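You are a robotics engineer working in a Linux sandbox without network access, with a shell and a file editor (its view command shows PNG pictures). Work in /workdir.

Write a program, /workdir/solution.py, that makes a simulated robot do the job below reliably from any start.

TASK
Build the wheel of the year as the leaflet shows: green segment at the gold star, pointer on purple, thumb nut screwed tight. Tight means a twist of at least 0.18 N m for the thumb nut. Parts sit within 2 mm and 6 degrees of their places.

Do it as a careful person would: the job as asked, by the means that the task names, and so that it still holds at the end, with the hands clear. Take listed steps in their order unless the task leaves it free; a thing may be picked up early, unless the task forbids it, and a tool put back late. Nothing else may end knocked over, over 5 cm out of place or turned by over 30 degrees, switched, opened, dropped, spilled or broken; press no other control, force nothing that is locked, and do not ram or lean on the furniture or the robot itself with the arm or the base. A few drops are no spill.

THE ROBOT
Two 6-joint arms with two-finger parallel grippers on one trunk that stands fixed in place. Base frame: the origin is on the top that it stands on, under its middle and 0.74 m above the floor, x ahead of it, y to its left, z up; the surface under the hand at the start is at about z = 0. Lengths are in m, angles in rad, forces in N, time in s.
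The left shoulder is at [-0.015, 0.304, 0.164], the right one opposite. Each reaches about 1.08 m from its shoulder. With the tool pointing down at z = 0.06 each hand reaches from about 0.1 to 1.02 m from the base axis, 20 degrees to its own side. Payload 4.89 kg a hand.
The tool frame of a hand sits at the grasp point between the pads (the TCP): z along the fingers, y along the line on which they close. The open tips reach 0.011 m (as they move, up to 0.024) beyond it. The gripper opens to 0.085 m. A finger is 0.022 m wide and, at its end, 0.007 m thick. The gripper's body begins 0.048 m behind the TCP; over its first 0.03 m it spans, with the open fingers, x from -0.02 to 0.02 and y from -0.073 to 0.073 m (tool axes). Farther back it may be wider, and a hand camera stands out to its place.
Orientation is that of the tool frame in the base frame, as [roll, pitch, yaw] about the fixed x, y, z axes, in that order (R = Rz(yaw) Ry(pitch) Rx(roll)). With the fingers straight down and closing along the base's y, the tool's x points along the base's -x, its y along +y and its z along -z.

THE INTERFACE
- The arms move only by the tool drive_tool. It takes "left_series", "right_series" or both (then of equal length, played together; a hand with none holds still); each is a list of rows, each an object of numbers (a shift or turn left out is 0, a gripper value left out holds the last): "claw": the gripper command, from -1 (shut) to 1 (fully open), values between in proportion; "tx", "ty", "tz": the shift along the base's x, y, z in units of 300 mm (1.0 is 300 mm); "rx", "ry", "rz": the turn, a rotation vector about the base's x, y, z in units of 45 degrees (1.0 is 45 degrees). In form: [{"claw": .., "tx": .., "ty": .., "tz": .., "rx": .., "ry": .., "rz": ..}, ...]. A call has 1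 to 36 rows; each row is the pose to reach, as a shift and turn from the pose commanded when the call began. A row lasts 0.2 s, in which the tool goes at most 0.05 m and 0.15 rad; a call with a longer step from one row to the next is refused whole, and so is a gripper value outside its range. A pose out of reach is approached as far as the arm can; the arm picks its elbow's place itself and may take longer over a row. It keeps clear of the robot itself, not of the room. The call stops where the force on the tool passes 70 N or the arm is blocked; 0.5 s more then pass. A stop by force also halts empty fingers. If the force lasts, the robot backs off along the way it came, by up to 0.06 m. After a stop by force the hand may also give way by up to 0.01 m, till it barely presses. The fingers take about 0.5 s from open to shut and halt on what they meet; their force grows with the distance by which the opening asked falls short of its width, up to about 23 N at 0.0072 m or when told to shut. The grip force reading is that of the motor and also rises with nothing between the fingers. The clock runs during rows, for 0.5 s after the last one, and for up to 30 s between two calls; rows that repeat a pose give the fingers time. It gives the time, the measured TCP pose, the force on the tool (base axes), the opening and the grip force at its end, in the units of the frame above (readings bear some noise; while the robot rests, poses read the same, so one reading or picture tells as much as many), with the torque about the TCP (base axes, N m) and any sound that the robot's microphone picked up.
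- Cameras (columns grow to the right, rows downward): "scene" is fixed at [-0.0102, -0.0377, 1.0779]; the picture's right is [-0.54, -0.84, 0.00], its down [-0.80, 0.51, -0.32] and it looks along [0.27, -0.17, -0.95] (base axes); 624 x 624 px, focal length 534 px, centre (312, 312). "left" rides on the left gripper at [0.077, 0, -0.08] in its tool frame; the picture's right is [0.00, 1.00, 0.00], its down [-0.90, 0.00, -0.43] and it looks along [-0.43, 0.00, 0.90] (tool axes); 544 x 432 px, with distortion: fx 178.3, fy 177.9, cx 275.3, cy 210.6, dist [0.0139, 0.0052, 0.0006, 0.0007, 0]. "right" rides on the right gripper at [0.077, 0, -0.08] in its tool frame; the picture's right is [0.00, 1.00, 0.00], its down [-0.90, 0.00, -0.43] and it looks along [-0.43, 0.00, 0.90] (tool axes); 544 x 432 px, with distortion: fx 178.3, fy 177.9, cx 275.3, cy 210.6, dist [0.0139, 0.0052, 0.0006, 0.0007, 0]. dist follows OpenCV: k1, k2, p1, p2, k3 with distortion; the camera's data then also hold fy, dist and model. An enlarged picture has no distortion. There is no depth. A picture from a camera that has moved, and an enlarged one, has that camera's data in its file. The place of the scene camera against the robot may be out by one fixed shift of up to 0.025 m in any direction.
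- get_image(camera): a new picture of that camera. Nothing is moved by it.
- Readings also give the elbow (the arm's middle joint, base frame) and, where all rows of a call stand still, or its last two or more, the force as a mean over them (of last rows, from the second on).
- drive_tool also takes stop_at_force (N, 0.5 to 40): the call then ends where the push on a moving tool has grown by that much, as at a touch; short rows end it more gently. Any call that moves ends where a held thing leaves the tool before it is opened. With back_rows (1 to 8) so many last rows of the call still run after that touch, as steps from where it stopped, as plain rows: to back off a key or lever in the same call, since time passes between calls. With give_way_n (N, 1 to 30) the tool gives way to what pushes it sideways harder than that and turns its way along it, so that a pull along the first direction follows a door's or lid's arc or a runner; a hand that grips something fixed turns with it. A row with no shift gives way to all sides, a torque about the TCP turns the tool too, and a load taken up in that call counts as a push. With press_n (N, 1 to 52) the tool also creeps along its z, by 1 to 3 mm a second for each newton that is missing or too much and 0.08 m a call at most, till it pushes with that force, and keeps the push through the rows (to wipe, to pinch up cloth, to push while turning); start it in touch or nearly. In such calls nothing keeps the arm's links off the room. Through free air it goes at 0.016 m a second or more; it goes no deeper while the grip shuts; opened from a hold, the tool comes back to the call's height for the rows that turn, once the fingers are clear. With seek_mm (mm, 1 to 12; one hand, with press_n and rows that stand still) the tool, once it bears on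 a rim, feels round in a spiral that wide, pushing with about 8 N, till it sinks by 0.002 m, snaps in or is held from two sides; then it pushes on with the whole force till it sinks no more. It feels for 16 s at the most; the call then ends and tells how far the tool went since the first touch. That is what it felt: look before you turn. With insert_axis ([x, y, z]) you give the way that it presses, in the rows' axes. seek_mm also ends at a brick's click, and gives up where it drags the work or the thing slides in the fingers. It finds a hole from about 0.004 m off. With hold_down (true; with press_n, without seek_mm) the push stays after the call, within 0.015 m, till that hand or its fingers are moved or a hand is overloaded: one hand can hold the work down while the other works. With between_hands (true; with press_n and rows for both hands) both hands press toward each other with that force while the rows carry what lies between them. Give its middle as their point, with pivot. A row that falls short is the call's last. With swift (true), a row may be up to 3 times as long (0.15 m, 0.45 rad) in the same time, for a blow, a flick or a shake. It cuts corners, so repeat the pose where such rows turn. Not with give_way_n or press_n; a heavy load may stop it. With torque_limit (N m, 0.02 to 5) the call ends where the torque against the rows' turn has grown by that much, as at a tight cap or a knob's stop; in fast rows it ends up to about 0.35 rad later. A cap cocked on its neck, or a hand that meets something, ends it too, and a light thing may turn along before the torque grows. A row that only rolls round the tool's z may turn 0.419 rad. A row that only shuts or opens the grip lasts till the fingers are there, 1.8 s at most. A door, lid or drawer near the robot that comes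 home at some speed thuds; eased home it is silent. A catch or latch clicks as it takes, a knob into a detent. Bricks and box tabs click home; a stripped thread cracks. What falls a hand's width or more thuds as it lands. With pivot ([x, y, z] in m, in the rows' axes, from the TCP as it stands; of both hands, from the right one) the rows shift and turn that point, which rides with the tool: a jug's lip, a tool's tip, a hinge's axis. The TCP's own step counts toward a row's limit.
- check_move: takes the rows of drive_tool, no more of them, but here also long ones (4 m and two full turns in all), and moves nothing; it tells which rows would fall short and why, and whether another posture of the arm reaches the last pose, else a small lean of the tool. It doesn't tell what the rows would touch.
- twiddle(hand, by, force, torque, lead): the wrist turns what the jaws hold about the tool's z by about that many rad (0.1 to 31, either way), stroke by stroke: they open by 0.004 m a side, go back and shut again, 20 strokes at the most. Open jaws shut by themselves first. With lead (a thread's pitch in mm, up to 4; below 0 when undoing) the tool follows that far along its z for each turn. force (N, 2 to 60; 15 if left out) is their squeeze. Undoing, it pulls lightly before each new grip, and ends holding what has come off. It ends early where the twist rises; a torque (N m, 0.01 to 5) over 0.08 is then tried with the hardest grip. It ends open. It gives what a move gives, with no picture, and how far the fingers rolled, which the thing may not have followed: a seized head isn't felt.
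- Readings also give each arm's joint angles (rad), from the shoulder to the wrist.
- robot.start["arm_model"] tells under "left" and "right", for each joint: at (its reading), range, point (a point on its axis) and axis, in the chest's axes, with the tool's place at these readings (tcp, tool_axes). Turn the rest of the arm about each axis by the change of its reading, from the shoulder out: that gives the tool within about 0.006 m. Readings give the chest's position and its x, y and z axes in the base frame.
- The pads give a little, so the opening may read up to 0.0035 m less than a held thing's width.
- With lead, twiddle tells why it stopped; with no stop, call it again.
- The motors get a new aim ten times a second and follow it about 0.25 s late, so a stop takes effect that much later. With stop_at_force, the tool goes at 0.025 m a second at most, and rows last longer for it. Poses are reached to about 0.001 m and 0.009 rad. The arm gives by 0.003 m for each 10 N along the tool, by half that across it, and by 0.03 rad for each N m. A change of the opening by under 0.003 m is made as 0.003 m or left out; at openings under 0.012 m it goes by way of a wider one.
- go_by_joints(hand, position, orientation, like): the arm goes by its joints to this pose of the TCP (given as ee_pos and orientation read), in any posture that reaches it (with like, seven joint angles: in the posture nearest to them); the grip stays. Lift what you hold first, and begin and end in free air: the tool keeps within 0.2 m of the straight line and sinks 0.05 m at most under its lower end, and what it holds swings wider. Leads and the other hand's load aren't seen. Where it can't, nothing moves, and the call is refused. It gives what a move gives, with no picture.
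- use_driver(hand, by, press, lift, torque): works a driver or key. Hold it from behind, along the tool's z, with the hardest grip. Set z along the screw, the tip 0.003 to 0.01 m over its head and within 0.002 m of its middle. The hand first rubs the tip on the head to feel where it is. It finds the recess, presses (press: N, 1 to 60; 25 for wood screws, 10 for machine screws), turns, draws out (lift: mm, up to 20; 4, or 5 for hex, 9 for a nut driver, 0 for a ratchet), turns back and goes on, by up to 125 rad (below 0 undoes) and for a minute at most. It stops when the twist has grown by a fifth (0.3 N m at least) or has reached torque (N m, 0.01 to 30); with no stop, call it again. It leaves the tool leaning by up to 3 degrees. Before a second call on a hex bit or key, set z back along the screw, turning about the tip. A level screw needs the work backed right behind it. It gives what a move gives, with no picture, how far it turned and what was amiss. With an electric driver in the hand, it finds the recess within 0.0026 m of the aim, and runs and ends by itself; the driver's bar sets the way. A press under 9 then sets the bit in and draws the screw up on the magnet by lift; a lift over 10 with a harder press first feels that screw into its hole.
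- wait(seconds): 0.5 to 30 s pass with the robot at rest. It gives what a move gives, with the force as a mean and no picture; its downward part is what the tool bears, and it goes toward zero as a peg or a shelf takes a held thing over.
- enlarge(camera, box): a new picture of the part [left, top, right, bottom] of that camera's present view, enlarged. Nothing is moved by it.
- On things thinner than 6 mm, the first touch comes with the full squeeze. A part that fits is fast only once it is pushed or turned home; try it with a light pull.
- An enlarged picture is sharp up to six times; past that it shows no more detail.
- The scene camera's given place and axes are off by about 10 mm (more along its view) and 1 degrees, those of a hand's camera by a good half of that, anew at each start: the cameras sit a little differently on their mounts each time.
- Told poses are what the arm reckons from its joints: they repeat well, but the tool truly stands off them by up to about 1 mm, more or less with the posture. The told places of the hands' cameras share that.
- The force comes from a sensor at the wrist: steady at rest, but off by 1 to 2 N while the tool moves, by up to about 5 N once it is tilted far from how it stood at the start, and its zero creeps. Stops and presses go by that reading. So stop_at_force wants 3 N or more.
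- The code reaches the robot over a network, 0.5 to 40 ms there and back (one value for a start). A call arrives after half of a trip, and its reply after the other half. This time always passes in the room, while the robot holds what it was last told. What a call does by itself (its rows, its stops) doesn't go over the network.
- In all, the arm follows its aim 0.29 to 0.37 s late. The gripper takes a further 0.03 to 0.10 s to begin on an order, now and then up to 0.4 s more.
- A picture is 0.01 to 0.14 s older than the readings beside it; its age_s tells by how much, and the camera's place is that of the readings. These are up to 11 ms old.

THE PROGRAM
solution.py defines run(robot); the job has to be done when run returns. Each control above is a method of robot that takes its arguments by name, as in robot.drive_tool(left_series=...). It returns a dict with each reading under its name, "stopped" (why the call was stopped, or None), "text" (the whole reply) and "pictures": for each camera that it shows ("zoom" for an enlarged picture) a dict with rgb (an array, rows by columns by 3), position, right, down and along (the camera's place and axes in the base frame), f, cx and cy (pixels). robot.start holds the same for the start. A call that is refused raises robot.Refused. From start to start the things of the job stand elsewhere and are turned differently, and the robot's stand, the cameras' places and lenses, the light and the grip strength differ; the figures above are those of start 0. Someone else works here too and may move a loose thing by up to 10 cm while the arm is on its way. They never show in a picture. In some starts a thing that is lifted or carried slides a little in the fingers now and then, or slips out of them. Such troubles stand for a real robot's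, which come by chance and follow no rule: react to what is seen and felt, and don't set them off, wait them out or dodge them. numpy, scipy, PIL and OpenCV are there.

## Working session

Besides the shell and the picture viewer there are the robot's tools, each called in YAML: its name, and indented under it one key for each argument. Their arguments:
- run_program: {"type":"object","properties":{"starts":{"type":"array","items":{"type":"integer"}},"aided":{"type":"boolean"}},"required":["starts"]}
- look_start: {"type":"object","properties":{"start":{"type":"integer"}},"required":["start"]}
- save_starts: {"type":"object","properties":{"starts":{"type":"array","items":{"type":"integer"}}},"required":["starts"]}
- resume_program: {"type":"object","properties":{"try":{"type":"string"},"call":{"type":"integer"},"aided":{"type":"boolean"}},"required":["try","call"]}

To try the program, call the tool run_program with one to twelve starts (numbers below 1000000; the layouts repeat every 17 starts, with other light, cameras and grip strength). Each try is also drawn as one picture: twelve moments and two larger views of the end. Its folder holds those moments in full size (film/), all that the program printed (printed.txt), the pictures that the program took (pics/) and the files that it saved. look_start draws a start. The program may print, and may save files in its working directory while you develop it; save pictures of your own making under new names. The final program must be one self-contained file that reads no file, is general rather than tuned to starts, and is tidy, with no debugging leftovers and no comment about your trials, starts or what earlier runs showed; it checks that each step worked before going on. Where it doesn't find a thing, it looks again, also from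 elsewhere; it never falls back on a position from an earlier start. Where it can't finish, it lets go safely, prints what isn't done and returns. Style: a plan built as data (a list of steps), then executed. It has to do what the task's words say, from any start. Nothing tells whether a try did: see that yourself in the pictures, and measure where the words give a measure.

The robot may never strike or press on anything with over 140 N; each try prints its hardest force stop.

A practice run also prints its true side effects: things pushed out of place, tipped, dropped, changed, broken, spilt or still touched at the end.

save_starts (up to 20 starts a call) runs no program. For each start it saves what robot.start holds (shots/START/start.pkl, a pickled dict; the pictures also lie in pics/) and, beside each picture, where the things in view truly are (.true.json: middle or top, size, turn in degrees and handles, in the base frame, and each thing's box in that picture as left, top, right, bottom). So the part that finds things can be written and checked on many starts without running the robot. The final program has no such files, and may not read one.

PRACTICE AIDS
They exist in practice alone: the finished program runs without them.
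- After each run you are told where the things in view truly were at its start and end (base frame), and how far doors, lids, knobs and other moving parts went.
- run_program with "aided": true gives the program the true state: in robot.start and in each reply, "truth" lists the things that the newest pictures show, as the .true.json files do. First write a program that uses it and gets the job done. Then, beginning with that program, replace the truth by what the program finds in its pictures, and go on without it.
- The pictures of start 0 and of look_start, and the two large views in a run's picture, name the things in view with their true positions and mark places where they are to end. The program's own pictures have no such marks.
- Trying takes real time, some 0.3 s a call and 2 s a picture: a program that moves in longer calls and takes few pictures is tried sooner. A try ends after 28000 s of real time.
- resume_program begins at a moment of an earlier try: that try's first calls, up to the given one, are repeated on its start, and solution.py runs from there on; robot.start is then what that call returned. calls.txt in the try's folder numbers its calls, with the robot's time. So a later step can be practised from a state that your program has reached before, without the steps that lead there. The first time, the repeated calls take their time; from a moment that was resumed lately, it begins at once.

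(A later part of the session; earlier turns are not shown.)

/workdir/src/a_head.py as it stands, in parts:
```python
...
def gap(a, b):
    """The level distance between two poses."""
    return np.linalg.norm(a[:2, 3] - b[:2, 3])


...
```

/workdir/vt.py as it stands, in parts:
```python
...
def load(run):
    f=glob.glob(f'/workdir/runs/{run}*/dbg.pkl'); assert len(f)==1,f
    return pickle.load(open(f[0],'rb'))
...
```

View /workdir/runs/023_start75/film.png

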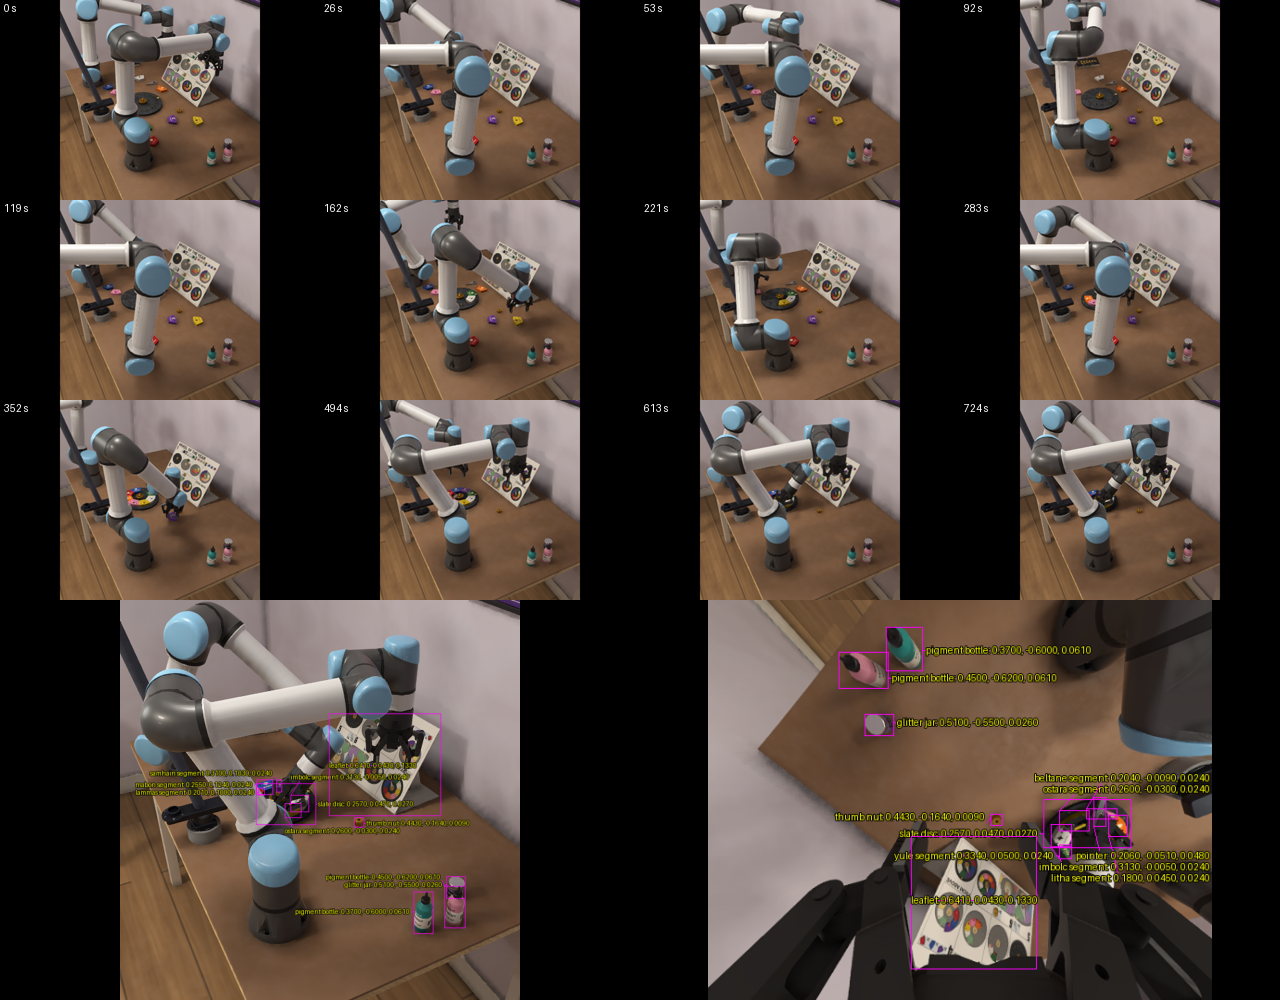

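```bash
cd /workdir && n=$(grep -n "passed its limit" runs/023_start75/log.txt | head -1 | cut -d: -f1); sed -n "$((n-24)),$((n+26))p" runs/023_start75/log.txt | cut -c1-260; cat runs/023_start75/calls.txt | tail -75 | head -30 | cut -c1-200
```

```text
 583.9   fit#97 check_place POINTER_OVER q=0.67 [244.9, 56.7, 28.7, -39.9, -2.9, 78.5] d [-0.0, -0.2, -0.0, -0.0, -0.0, -0.0]
 583.9 !! turn_over Setback('from close by, the pointer part lies another way up')
 583.9 !! mount Setback('from close by, the pointer part lies another way up')
 583.9 == mount pointer real 975
 583.9 == plan_grip pointer real 975
 583.9 !! plan_grip OutOfReach('neither arm reaches the pointer part')
 583.9 == plan_grip pointer real 976
 583.9    grip left [59.7, -16.9, 20.0, 37.0, 16.3, -16.0] 0.02 part [244.9, 56.7, 28.7, -39.9, -2.9, 78.6] (0.51+0.15j)
 586.6 drive l travel/pick 6 [256.6, 113.9, 122.3] w 0.0295 F [0.1, -0.6, 0.8] j6 1.602  
 586.6   fit#98 check_place POINTER q=0.77 [244.7, 57.1, 28.4, -39.9, -3.2, 78.2] d [0.3, 0.4, 0.0, -0.0, -0.0, -0.5]
 586.6   fit#98 check_place POINTER_OVER q=0.68 [244.7, 57.1, 28.4, -39.9, -3.2, 78.2] d [0.3, 0.4, 0.0, -0.0, -0.0, -0.5]
 588.0 drive l pick/move 3 [256.6, 113.9, 74.8] w 0.0344 F [0.1, -0.1, 1.7] j6 1.595  
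 588.0   fit#99 check_place POINTER q=0.75 [244.7, 57.1, 28.4, -39.9, -3.1, 78.3] d [-0.1, -0.0, -0.0, -0.0, 0.0, 0.1]
 588.0   fit#99 check_place POINTER_OVER q=0.64 [244.7, 57.1, 28.4, -39.9, -3.2, 78.3] d [-0.0, 0.0, -0.0, -0.0, 0.0, 0.1]
 590.1 drive l pick/move 6 [257.0, 113.7, 57.6] w 0.0344 F [0.9, -0.4, 1.2] j6 1.6  
 591.4 drive l set_opening/pick 1 [260.6, 115.0, 58.5] w 0.0181 F [10.3, 5.1, 1.2] j6 1.62  
 592.6 drive l pick/move 3 [260.0, 113.1, 83.5] w 0.0116 F [8.3, -3.8, 0.0] j6 1.618  
 592.6 == set_down real 993
 595.7 drive l travel/visit 12 [219.1, -49.5, 57.1] w 0.0176 F [9.2, 1.2, 45.9] j6 1.625  
 595.7 !! set_down Setback('the left hand did not arrive (out of reach)')
 595.7 !! mount Setback('the left hand did not arrive (out of reach)')
 595.7 == mount pointer real 1008
 596.8 wait l clear_hand/mount 0 [218.6, -49.5, 57.0] w 0.0181 F [7.1, 0.6, 46.0] j6 1.625  
 596.8 == set_down real 1012
 598.4 drive l travel/visit 5 [216.7, -48.2, 60.1] w 0.0099 F [0.7, -2.2, 13.8] j6 1.651 stopped in row 5 (left hand): the force on the tool passed its limit at 86 N (the readings are from after the stop) stops so far: 1, the hardest at 86 N
 598.4 !! set_down Setback('the left hand did not arrive (stopped in row 5 (left hand): the force on the tool passed its limit at 86 N (the readings are from after the stop); the commanded pose is now the measured one)')
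 598.4 !! mount Setback('the left hand did not arrive (stopped in row 5 (left hand): the force on the tool passed its limit at 86 N (the readings are from after the stop); the commanded pose is now the measured one)')
 598.4 == mount pointer real 1019
 599.4 wait l clear_hand/mount 0 [216.3, -48.4, 60.0] w 0.0099 F [-0.3, -2.2, 13.2] j6 1.649  stops so far: 1, the hardest at 86 N
 599.4 == set_down real 1022
 601.2 drive l travel/visit 5 [218.5, -47.8, 58.8] w 0.0104 F [-3.2, 5.1, 63.0] j6 1.648  stops so far: 1, the hardest at 86 N
 601.2 !! set_down Setback('the left hand did not arrive (out of reach)')
 601.2 !! mount Setback('the left hand did not arrive (out of reach)')
 601.2 == mount pointer real 1028
 602.2 wait l clear_hand/mount 0 [218.4, -47.8, 58.8] w 0.0104 F [-3.5, 5.2, 63.2] j6 1.649  stops so far: 1, the hardest at 86 N
 602.2 == set_down real 1032
 603.9 drive l travel/visit 5 [218.6, -48.8, 59.5] w 0.0099 F [2.8, -3.8, 5.3] j6 1.669 stopped in row 5 (left hand): the force on the tool passed its limit at 101 N (the readings are from after the stop) stops so far: 2, the hardest at 101 N
 603.9 !! set_down Setback('the left hand did not arrive (stopped in row 5 (left hand): the force on the tool passed its limit at 101 N (the readings are from after the stop); the commanded pose is now the measured one)')
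 603.9 !! mount Setback('the left hand did not arrive (stopped in row 5 (left hand): the force on the tool passed its limit at 101 N (the readings are from after the stop); the commanded pose is now the measured one)')
 603.9 == mount pointer real 1039
 604.9 wait l clear_hand/mount 0 [218.3, -48.6, 59.5] w 0.0099 F [2.5, -3.3, 4.3] j6 1.669  stops so far: 2, the hardest at 101 N
 604.9 == set_down real 1045
 606.7 drive l travel/visit 5 [217.5, -49.4, 58.4] w 0.0099 F [-6.1, 2.6, 57.8] j6 1.662  stops so far: 2, the hardest at 101 N
 606.7 !! set_down Setback('the left hand did not arrive (out of reach)')
 606.7 !! mount Setback('the left hand did not arrive (out of reach)')
 606.7 == mount pointer real 1051
 607.7 wait l clear_hand/mount 0 [217.5, -49.4, 58.4] w 0.0099 F [-6.0, 2.5, 58.0] j6 1.662  stops so far: 2, the hardest at 101 N
 607.7 == set_down real 1055
 609.3 drive l travel/visit 5 [217.8, -49.2, 59.4] w 0.0099 F [0.9, -2.6, 6.0] j6 1.66 stopped in row 5 (left hand): the force on the tool passed its limit at 78 N (the readings are from after the stop) stops so far: 3, the hardest at 101 N
 609.3 !! set_down Setback('the left hand did not arrive (stopped in row 5 (left hand): the force on the tool passed its limit at 78 N (the readings are from after the stop); the commanded pose is now the measured one)')
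 609.3 !! mount Setback('the left hand did not arrive (stopped in row 5 (left hand): the force on the tool passed its limit at 78 N (the readings are from after the stop); the commanded pose is now the measured one)')
500 657.0 s wait
501 657.1 s check_move
502 658.6 s drive_tool
503 659.6 s wait
504 659.8 s check_move
505 661.4 s drive_tool
506 662.4 s wait
507 662.6 s check_move
508 664.1 s drive_tool
509 665.1 s wait
510 665.2 s check_move
511 666.9 s drive_tool
512 667.9 s wait
513 668.0 s check_move
514 669.6 s drive_tool
515 670.6 s wait
516 670.7 s check_move
517 672.4 s drive_tool
518 673.4 s wait
519 673.5 s check_move
520 675.0 s drive_tool
521 676.1 s wait
522 676.2 s check_move
523 677.9 s drive_tool
524 678.9 s wait
525 679.0 s check_move
526 680.5 s drive_tool
527 681.5 s wait
528 681.6 s check_move
529 683.3 s drive_tool
```

```bash
cd /workdir && awk '/== mount nut/{f=1} f' runs/023_start80/log.txt | grep -v "check:" | grep -E "==|!!|last part|left the tool|twidd|nut_height|measure_hold|lower_home|grip " | cut -c1-210 | tail -130 | head -90
```

```text
1516.5 == tighten real 2505
1518.1 drive r travel/nut_height 3 [276.4, -19.7, 134.9] w 0.056 F [0.6, 0.3, -0.6] j6 -0.23  
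1518.1   fit#164 nut_height NUT q=0.68 [276.0, -19.2, 43.1, -0.0, 0.0, 10.1] d [0.1, -0.1, 0.3, 0.0, 0.0, 0.0]
1552.3 twidd r turn_nut/work_nut 0 [275.6, -19.2, 72.0] w 0.044 F [0.2, 0.4, -0.3] j6 1.356  fingers rolled: 7.854 | strokes: 4
1556.4 drive r travel/nut_height 3 [276.4, -19.7, 135.0] w 0.056 F [0.2, 0.1, -0.8] j6 1.347  
1556.4   fit#165 nut_height NUT q=0.66 [276.1, -18.9, 43.0, -0.0, 0.0, 10.0] d [0.1, 0.1, 0.2, -0.0, 0.0, -0.0]
1589.0 twidd r turn_nut/work_nut 0 [275.3, -19.1, 70.6] w 0.044 F [0.3, 0.4, -0.1] j6 2.112  fingers rolled: 7.051 | strokes: 3
1593.1 drive r travel/nut_height 3 [275.2, -19.1, 134.7] w 0.056 F [0.6, 0.7, -0.4] j6 2.114  
1593.1   fit#166 nut_height NUT q=0.79 [276.1, -19.1, 42.4, -0.0, 0.0, 10.2] d [0.1, 0.0, -0.4, -0.0, 0.0, -0.0]
1623.3 twidd r turn_nut/work_nut 0 [275.2, -19.3, 70.4] w 0.044 F [0.5, 0.3, 0.1] j6 0.017  fingers rolled: 4.189 | strokes: 3
1627.4 drive r travel/nut_height 3 [276.1, -19.8, 134.5] w 0.056 F [0.3, 0.7, -0.3] j6 0.014  
1627.4   fit#167 nut_height NUT q=0.44 [276.1, -19.3, 44.8, -0.0, 0.0, 10.1] d [-0.0, 0.0, 2.0, 0.0, -0.0, -0.0]
1627.4 !! tighten Setback('the nut is not seen on the stud')
1627.4 == tighten real 2701
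1629.0 drive r travel/nut_height 3 [276.5, -18.8, 135.5] w 0.056 F [0.8, 0.7, -0.5] j6 0.014  
1629.0   fit#168 nut_height NUT q=0.56 [275.9, -18.8, 43.6, -0.0, 0.0, 10.1] d [-0.1, 0.1, 0.8, -0.0, -0.0, 0.0]
1673.5 twidd r turn_nut/work_nut 0 [274.8, -20.2, 71.7] w 0.044 F [0.8, 0.5, 0.0] j6 0.658  fingers rolled: 10.053 | strokes: 5
1677.6 drive r travel/nut_height 3 [276.1, -18.6, 134.9] w 0.056 F [0.7, 0.3, -0.4] j6 0.654  
1677.6   fit#169 nut_height NUT q=0.52 [276.2, -19.5, 43.5, -0.0, 0.0, 10.1] d [-0.0, -0.2, 0.6, 0.0, -0.0, -0.0]
1722.3 twidd r turn_nut/work_nut 0 [275.4, -19.5, 71.1] w 0.044 F [0.8, 0.2, 0.1] j6 0.527  fingers rolled: 9.285 | strokes: 5
1726.4 drive r travel/nut_height 3 [276.0, -19.1, 135.1] w 0.056 F [0.7, 0.3, -0.5] j6 0.518  
1726.4   fit#170 nut_height NUT q=0.56 [276.2, -19.5, 43.4, -0.0, 0.0, 10.1] d [0.0, -0.1, 0.6, 0.0, -0.0, -0.0]
1770.7 twidd r turn_nut/work_nut 0 [275.6, -19.0, 71.4] w 0.044 F [0.8, 0.5, -0.3] j6 0.274  fingers rolled: 9.18 | strokes: 5
1774.8 drive r travel/nut_height 3 [275.5, -19.3, 134.8] w 0.056 F [1.0, 0.4, -0.2] j6 0.274  
1774.8   fit#171 nut_height NUT q=0.39 [276.3, -19.2, 44.3, -0.0, 0.0, 10.1] d [-0.0, 0.1, 1.5, -0.0, -0.0, -0.0]
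1774.8 !! tighten Setback('the nut is not seen on the stud')
1774.8 == tighten real 2989
1776.4 drive r travel/nut_height 3 [276.7, -19.4, 134.8] w 0.056 F [1.0, 0.4, -0.4] j6 0.274  
1776.4   fit#172 nut_height NUT q=0.41 [276.0, -19.3, 44.5, -0.0, 0.0, 10.1] d [-0.0, 0.1, 1.6, -0.0, -0.0, -0.0]
1776.4 !! tighten Setback('the nut is not seen on the stud')
1776.4 == tighten real 2991
1778.0 drive r travel/nut_height 3 [276.8, -19.5, 134.8] w 0.056 F [0.7, 0.6, -0.7] j6 0.271  
1778.0   fit#173 nut_height NUT q=0.41 [276.1, -19.0, 44.4, -0.0, 0.0, 10.1] d [-0.0, 0.0, 1.6, -0.0, -0.0, -0.0]
1778.0 !! tighten Setback('the nut is not seen on the stud')
1778.0 == tighten real 2994
1779.6 drive r travel/nut_height 3 [275.8, -19.0, 135.4] w 0.056 F [1.0, 0.3, -0.1] j6 0.272  
1779.6   fit#174 nut_height NUT q=0.36 [276.0, -19.3, 44.5, -0.0, 0.0, 10.1] d [-0.0, 0.0, 1.7, -0.0, -0.0, -0.0]
1779.6 !! tighten Setback('the nut is not seen on the stud')
1779.6 == tighten real 2996
1781.1 drive r travel/nut_height 3 [276.0, -19.2, 135.0] w 0.056 F [1.0, 0.4, 0.1] j6 0.272  
1781.1   fit#175 nut_height NUT q=0.35 [275.9, -19.3, 44.3, -0.0, 0.0, 10.1] d [-0.0, 0.0, 1.6, -0.0, -0.0, -0.0]
1781.1 !! tighten Setback('the nut is not seen on the stud')
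1781.1 == tighten real 2999
1782.7 drive r travel/nut_height 3 [276.0, -19.2, 135.0] w 0.056 F [1.0, 0.2, -0.1] j6 0.272  
1782.7   fit#176 nut_height NUT q=0.38 [275.9, -19.3, 44.3, -0.0, 0.0, 10.1] d [-0.0, 0.0, 1.6, -0.0, -0.0, -0.0]
1782.7 !! tighten Setback('the nut is not seen on the stud')
1782.7 == tighten real 3001
1784.3 drive r travel/nut_height 3 [276.0, -19.1, 135.0] w 0.056 F [0.9, 0.4, -0.3] j6 0.276  
1784.3   fit#177 nut_height NUT q=0.41 [276.0, -19.1, 44.8, -0.0, 0.0, 10.0] d [-0.0, 0.1, 2.0, -0.0, -0.0, -0.0]
1784.3 !! tighten Setback('the nut is not seen on the stud')
1784.3 == tighten real 3004
1785.9 drive r travel/nut_height 3 [276.0, -19.1, 135.0] w 0.056 F [1.0, 0.2, -0.2] j6 0.276  
1785.9   fit#178 nut_height NUT q=0.41 [276.0, -19.1, 44.7, -0.0, 0.0, 10.0] d [-0.0, 0.1, 1.9, -0.0, -0.0, -0.0]
1785.9 !! tighten Setback('the nut is not seen on the stud')
1785.9 == tighten real 3007
1787.5 drive r travel/nut_height 3 [276.0, -19.2, 135.0] w 0.056 F [1.1, 0.3, -0.2] j6 0.272  
1787.5   fit#179 nut_height NUT q=0.38 [276.2, -19.3, 44.6, -0.0, 0.0, 10.0] d [-0.0, 0.0, 1.8, -0.0, -0.0, -0.0]
1787.5 !! tighten Setback('the nut is not seen on the stud')
1787.5 == tighten real 3010
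1789.1 drive r travel/nut_height 3 [276.0, -19.2, 135.0] w 0.056 F [0.9, 0.4, -0.1] j6 0.272  
1789.1   fit#180 nut_height NUT q=0.36 [276.2, -19.3, 44.6, -0.0, 0.0, 10.0] d [-0.0, 0.0, 1.8, -0.0, -0.0, -0.0]
1789.1 !! tighten Setback('the nut is not seen on the stud')
1789.1 == tighten real 3012
1790.8 drive r travel/nut_height 3 [276.0, -19.2, 135.0] w 0.056 F [0.8, 0.4, -0.1] j6 0.272  
1790.8   fit#181 nut_height NUT q=0.36 [276.2, -19.3, 44.6, -0.0, 0.0, 10.0] d [-0.0, 0.0, 1.8, -0.0, -0.0, -0.0]
1790.8 !! tighten Setback('the nut is not seen on the stud')
1790.8 == tighten real 3015
1792.5 drive r travel/nut_height 3 [276.5, -19.6, 134.6] w 0.056 F [0.8, 0.8, -0.3] j6 0.269  
1792.5   fit#182 nut_height NUT q=0.41 [276.2, -19.1, 44.5, -0.0, 0.0, 10.1] d [-0.0, 0.0, 1.6, -0.0, -0.0, -0.0]
1792.5 !! tighten Setback('the nut is not seen on the stud')
1792.5 == tighten real 3018
1794.0 drive r travel/nut_height 3 [276.4, -19.6, 136.0] w 0.056 F [0.9, 0.4, -0.2] j6 0.272  
1794.0   fit#183 nut_height NUT q=0.41 [276.1, -19.4, 44.6, -0.0, 0.0, 10.0] d [-0.0, 0.0, 1.7, -0.0, -0.0, -0.0]
1794.0 !! tighten Setback('the nut is not seen on the stud')
1794.0 == tighten real 3020
1795.6 drive r travel/nut_height 3 [276.0, -19.2, 134.3] w 0.056 F [0.8, 0.1, -0.2] j6 0.272  
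1795.6   fit#184 nut_height NUT q=0.41 [276.0, -19.1, 44.5, -0.0, 0.0, 10.0] d [-0.0, 0.0, 1.7, 0.0, -0.0, -0.0]
1795.6 !! tighten Setback('the nut is not seen on the stud')
1795.6 == tighten real 3023
1797.2 drive r travel/nut_height 3 [276.1, -18.7, 134.8] w 0.056 F [0.8, 0.2, -0.4] j6 0.276  
1797.2   fit#185 nut_height NUT q=0.41 [276.0, -19.2, 44.6, -0.0, 0.0, 10.0] d [-0.0, 0.0, 1.8, -0.0, -0.0, -0.0]
1797.2 !! tighten Setback('the nut is not seen on the stud')
1797.2 == tighten real 3026
1798.8 drive r travel/nut_height 3 [275.8, -18.8, 134.9] w 0.056 F [0.6, 0.2, -0.6] j6 0.274  
1798.8   fit#186 nut_height NUT q=0.38 [275.9, -19.4, 44.3, -0.0, 0.0, 10.1] d [-0.0, 0.0, 1.4, -0.0, -0.0, -0.0]
1798.8 !! tighten Setback('the nut is not seen on the stud')
1798.8 == tighten real 3028
1800.5 drive r travel/nut_height 3 [275.8, -19.8, 135.0] w 0.056 F [0.7, 0.3, -0.3] j6 0.272  
1800.5   fit#187 nut_height NUT q=0.42 [276.2, -19.2, 45.5, -0.0, 0.0, 10.0] d [-0.0, -0.0, 2.6, 0.0, 0.0, -0.0]
1800.5 !! tighten Setback('the nut is not seen on the stud')
```

```bash
cd /workdir && awk '/== DROP nut/{f=1} f' runs/023_start80/log.txt | grep -v "check:" | grep -E "DROP|!! mount|last part|left the tool|twidd|measure_hold|lower_home|grip |check_place|is_seated|pick/" | cut -c1-200 | tail -50; python3 - <<'E'
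import pickle,cv2,numpy as np
L=pickle.load(open('runs/023_start80/dbg.pkl','rb'))['log']
ims=[]
for i in (158,159,161,163,164,175):
    e=L[i]; t=e['truth']['thumb nut']; print(i,e['tag'],t['centre'],t['tilt'],e['truth']['pointer']['centre'],e['truth']['pointer']['tilt'])
    ims.append(cv2.resize(cv2.imdecode(e['png'],1)[...,::-1],(500,500)))
cv2.imwrite('view/gap.png',np.vstack([np.hstack(ims[:3]),np.hstack(ims[3:])]))
E
```

```text
1083.4 drive r pick/turn_over 3 [349.1, -295.0, 49.2] w 0.03 F [-0.1, 0.1, -0.5] j6 -0.981  
1102.4    last part [353.8, -309.4, -0.0, -0.0, 0.0, 0.0] 0 [0.45 0.45] [([0.289, 0.0, 0.038], 0), ([0.353, -0.31, 0.009], 0)]
1102.4 !! mount Setback('the nut part lay the wrong way up, and has been turned')
1102.4 == plan_grip nut real 1671
1102.4    grip right [-0.0, -0.0, 25.7, 0.0, 0.0, -67.5] 0.03 part [353.8, -309.4, -0.0, -0.0, 0.0, 0.0] (0.51+0.42j)
1105.4   fit#143 check_place NUT q=0.97 [353.8, -309.3, -0.0, -0.0, -0.0, -0.0] d [-0.1, 0.1, 0.0, 0.0, -0.0, -0.0]
1105.4   fit#143 check_place NUT_OVER q=0.77 [353.8, -309.2, -0.0, -0.0, -0.0, -0.0] d [0.0, 0.2, 0.0, -0.0, -0.0, -0.0]
1105.4   fit#143 check_place NUT_ON_SIDE q=0.43 [354.4, -306.2, -0.0, -0.0, 0.0, -16.7] d [0.6, 3.2, 0.0, -0.0, 0.0, -16.7]
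1107.0 drive r pick/fetch 3 [353.7, -309.3, 47.7] w 0.0425 F [0.4, 0.1, 0.2] j6 1.089  
1107.0   fit#144 check_place NUT q=1.00 [353.4, -309.7, 0.0, -0.0, -0.0, -0.0] d [-0.3, -0.4, 0.0, -0.0, -0.0, -0.0]
1107.0   fit#144 check_place NUT_OVER q=0.69 [353.4, -309.6, -0.0, -0.0, -0.0, -0.0] d [-0.4, -0.4, 0.0, -0.0, -0.0, -0.0]
1107.0   fit#144 check_place NUT_ON_SIDE q=0.43 [353.6, -305.9, -0.0, -0.0, -0.0, -18.3] d [-0.1, 3.4, -0.0, -0.0, -0.0, -18.3]
1109.5 drive r pick/fetch 7 [353.7, -309.5, 26.0] w 0.0425 F [0.3, -0.1, 0.3] j6 1.098  
1112.6 drive r pick/fetch 3 [353.2, -309.6, 50.8] w 0.0295 F [0.5, 0.0, -1.7] j6 1.098  
1116.9 == DROP nut [-3.4, -15.6, 66.8, -0.5, 0.2, -27.1]
1120.5 !! mount Setback('dropped on purpose')
1131.5    last part [280.9, -64.2, 28.7, -30.8, -5.1, 2.3] 0 [0.37 0.37] [([0.289, 0.001, 0.038], 0), ([0.28, -0.061, 0.035], 145)]
1131.5 == plan_grip nut real 1722
1131.5    grip right [-0.0, -0.0, 25.7, 0.0, 0.0, 112.5] 0.03 part [280.9, -64.2, 28.7, -30.8, -5.1, 2.3] (0.54+0.41j)
1146.2   fit#147 check_place NUT q=0.76 [281.4, -64.6, 29.0, -30.8, -5.1, 2.3] d [0.4, -0.5, -0.0, -0.0, 0.0, 0.0]
1146.2   fit#147 check_place NUT_OVER q=0.62 [281.3, -64.6, 29.0, -30.8, -5.1, 2.3] d [0.4, -0.5, -0.0, -0.0, 0.0, 0.0]
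1146.2   fit#147 check_place NUT_ON_SIDE q=0.49 [264.8, -77.3, 34.7, -31.0, 2.8, 15.4] d [-16.1, -14.5, 0.0, 0.0, -0.0, 15.3]
1147.8 drive r pick/fetch 3 [276.3, -40.4, 69.9] w 0.0432 F [0.3, 0.6, 0.3] j6 -0.948  
1147.8   fit#148 check_place NUT q=0.84 [281.2, -64.4, 28.9, -30.8, -5.1, 2.3] d [-0.2, 0.2, 0.0, -0.0, 0.0, -0.0]
1147.8   fit#148 check_place NUT_OVER q=0.66 [281.2, -64.5, 28.9, -30.8, -5.1, 2.3] d [-0.1, 0.2, -0.0, -0.0, 0.0, 0.0]
1147.8   fit#148 check_place NUT_ON_SIDE q=0.46 [287.6, -69.0, 32.3, -30.1, 8.3, 24.6] d [6.4, -5.4, 0.0, 0.0, 0.0, 26.0]
1150.1 drive r pick/fetch 7 [278.8, -52.0, 51.3] w 0.0432 F [0.6, 0.5, 0.8] j6 -0.967  
1152.6 drive r pick/fetch 3 [278.6, -51.8, 76.4] w 0.0295 F [0.0, -0.2, -0.9] j6 -0.967  
1155.1   fit#149 measure_hold NUT q=0.90 [276.0, -20.8, 62.6, -2.7, -0.4, 10.1] d [1.1, -1.2, -0.5, -2.5, -0.3, -0.2]
1156.6   fit#150 measure_hold NUT q=0.83 [274.4, -16.8, 61.1, 1.8, 0.8, 10.3] d [-0.9, 2.4, -2.0, 1.5, 0.8, 0.2]
1158.0   fit#151 measure_hold NUT q=0.87 [275.6, -18.7, 63.0, 0.4, 0.2, 9.7] d [-0.3, -0.1, 0.4, 0.8, 0.3, -0.1]
1160.0 drive r lower_home/place 6 [276.4, -21.6, 81.3] w 0.0295 F [0.2, 0.3, 0.7] j6 -1.375 stopped in row 5 (right hand): the force on the tool changed by as much as was asked 
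1166.0 drive r lower_home/place 3 [274.7, -20.5, 67.8] w 0.0293 F [0.2, 0.3, 1.7] j6 -1.363 stopped in row 3 (right hand): it sank and bears again, or is held from two sides the right tool went since 
1186.3 twidd r turn_nut/mount 0 [275.2, -20.1, 67.6] w 0.0452 F [0.4, 0.2, -0.4] j6 1.777  fingers rolled: 6.283 | strokes: 3
1189.0   fit#152 is_seated NUT q=0.65 [274.7, -17.3, 48.7, -0.0, -0.0, 10.0] d [-0.8, 2.0, -0.0, 0.0, 0.0, 0.0]
1192.5   fit#153 is_seated NUT q=0.58 [275.1, -20.4, 48.7, -0.0, -0.0, 10.1] d [-1.0, -0.7, -0.0, 0.0, -0.0, 0.0]
1238.7 twidd r turn_nut/work_nut 0 [275.2, -19.2, 71.1] w 0.0452 F [0.2, 0.3, 0.1] j6 -0.276  fingers rolled: 8.849 | strokes: 5
1277.8 twidd r turn_nut/work_nut 0 [274.7, -19.4, 71.1] w 0.0452 F [0.6, 0.2, -0.2] j6 0.618  fingers rolled: 7.191 | strokes: 4
1293.1 twidd r turn_nut/work_nut 0 [276.8, -21.2, 70.8] w 0.0452 F [0.1, 0.7, -0.2] j6 1.948  fingers rolled: 1.326 | strokes: 2
1328.7 twidd r turn_nut/work_nut 0 [275.3, -19.6, 70.2] w 0.0452 F [0.6, 0.5, 0.0] j6 0.419  fingers rolled: 4.747 | strokes: 3
1355.4 twidd r turn_nut/work_nut 0 [275.3, -19.4, 70.8] w 0.0445 F [0.5, 0.2, -0.1] j6 1.15  fingers rolled: 2.845 | strokes: 3
1404.2 twidd r turn_nut/work_nut 0 [275.6, -19.2, 70.9] w 0.0452 F [0.4, 0.2, -0.1] j6 0.04  fingers rolled: 8.308 | strokes: 5
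1454.3 twidd r turn_nut/work_nut 0 [275.0, -19.7, 71.3] w 0.0452 F [0.6, 0.6, -0.7] j6 1.45  fingers rolled: 10.821 | strokes: 5
1512.4 twidd r turn_nut/work_nut 0 [275.7, -19.3, 71.4] w 0.044 F [0.7, 0.1, 0.0] j6 -0.222  fingers rolled: 10.891 | strokes: 5
1552.3 twidd r turn_nut/work_nut 0 [275.6, -19.2, 72.0] w 0.044 F [0.2, 0.4, -0.3] j6 1.356  fingers rolled: 7.854 | strokes: 4
1589.0 twidd r turn_nut/work_nut 0 [275.3, -19.1, 70.6] w 0.044 F [0.3, 0.4, -0.1] j6 2.112  fingers rolled: 7.051 | strokes: 3
1623.3 twidd r turn_nut/work_nut 0 [275.2, -19.3, 70.4] w 0.044 F [0.5, 0.3, 0.1] j6 0.017  fingers rolled: 4.189 | strokes: 3
1673.5 twidd r turn_nut/work_nut 0 [274.8, -20.2, 71.7] w 0.044 F [0.8, 0.5, 0.0] j6 0.658  fingers rolled: 10.053 | strokes: 5
1722.3 twidd r turn_nut/work_nut 0 [275.4, -19.5, 71.1] w 0.044 F [0.8, 0.2, 0.1] j6 0.527  fingers rolled: 9.285 | strokes: 5
1770.7 twidd r turn_nut/work_nut 0 [275.6, -19.0, 71.4] w 0.044 F [0.8, 0.5, -0.3] j6 0.274  fingers rolled: 9.18 | strokes: 5
158 nut_height [0.275, -0.02, 0.052] 180 [0.29, 0.0, 0.038] 0
159 nut_height [0.275, -0.02, 0.052] 180 [0.29, 0.0, 0.038] 0
161 nut_height [0.276, -0.019, 0.052] 180 [0.29, 0.0, 0.038] 0
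163 nut_height [0.276, -0.02, 0.052] 180 [0.29, 0.0, 0.038] 0
164 nut_height [0.276, -0.02, 0.052] 180 [0.29, 0.0, 0.038] 0
175 nut_height [0.275, -0.019, 0.052] 180 [0.291, -0.001, 0.038] 0
```

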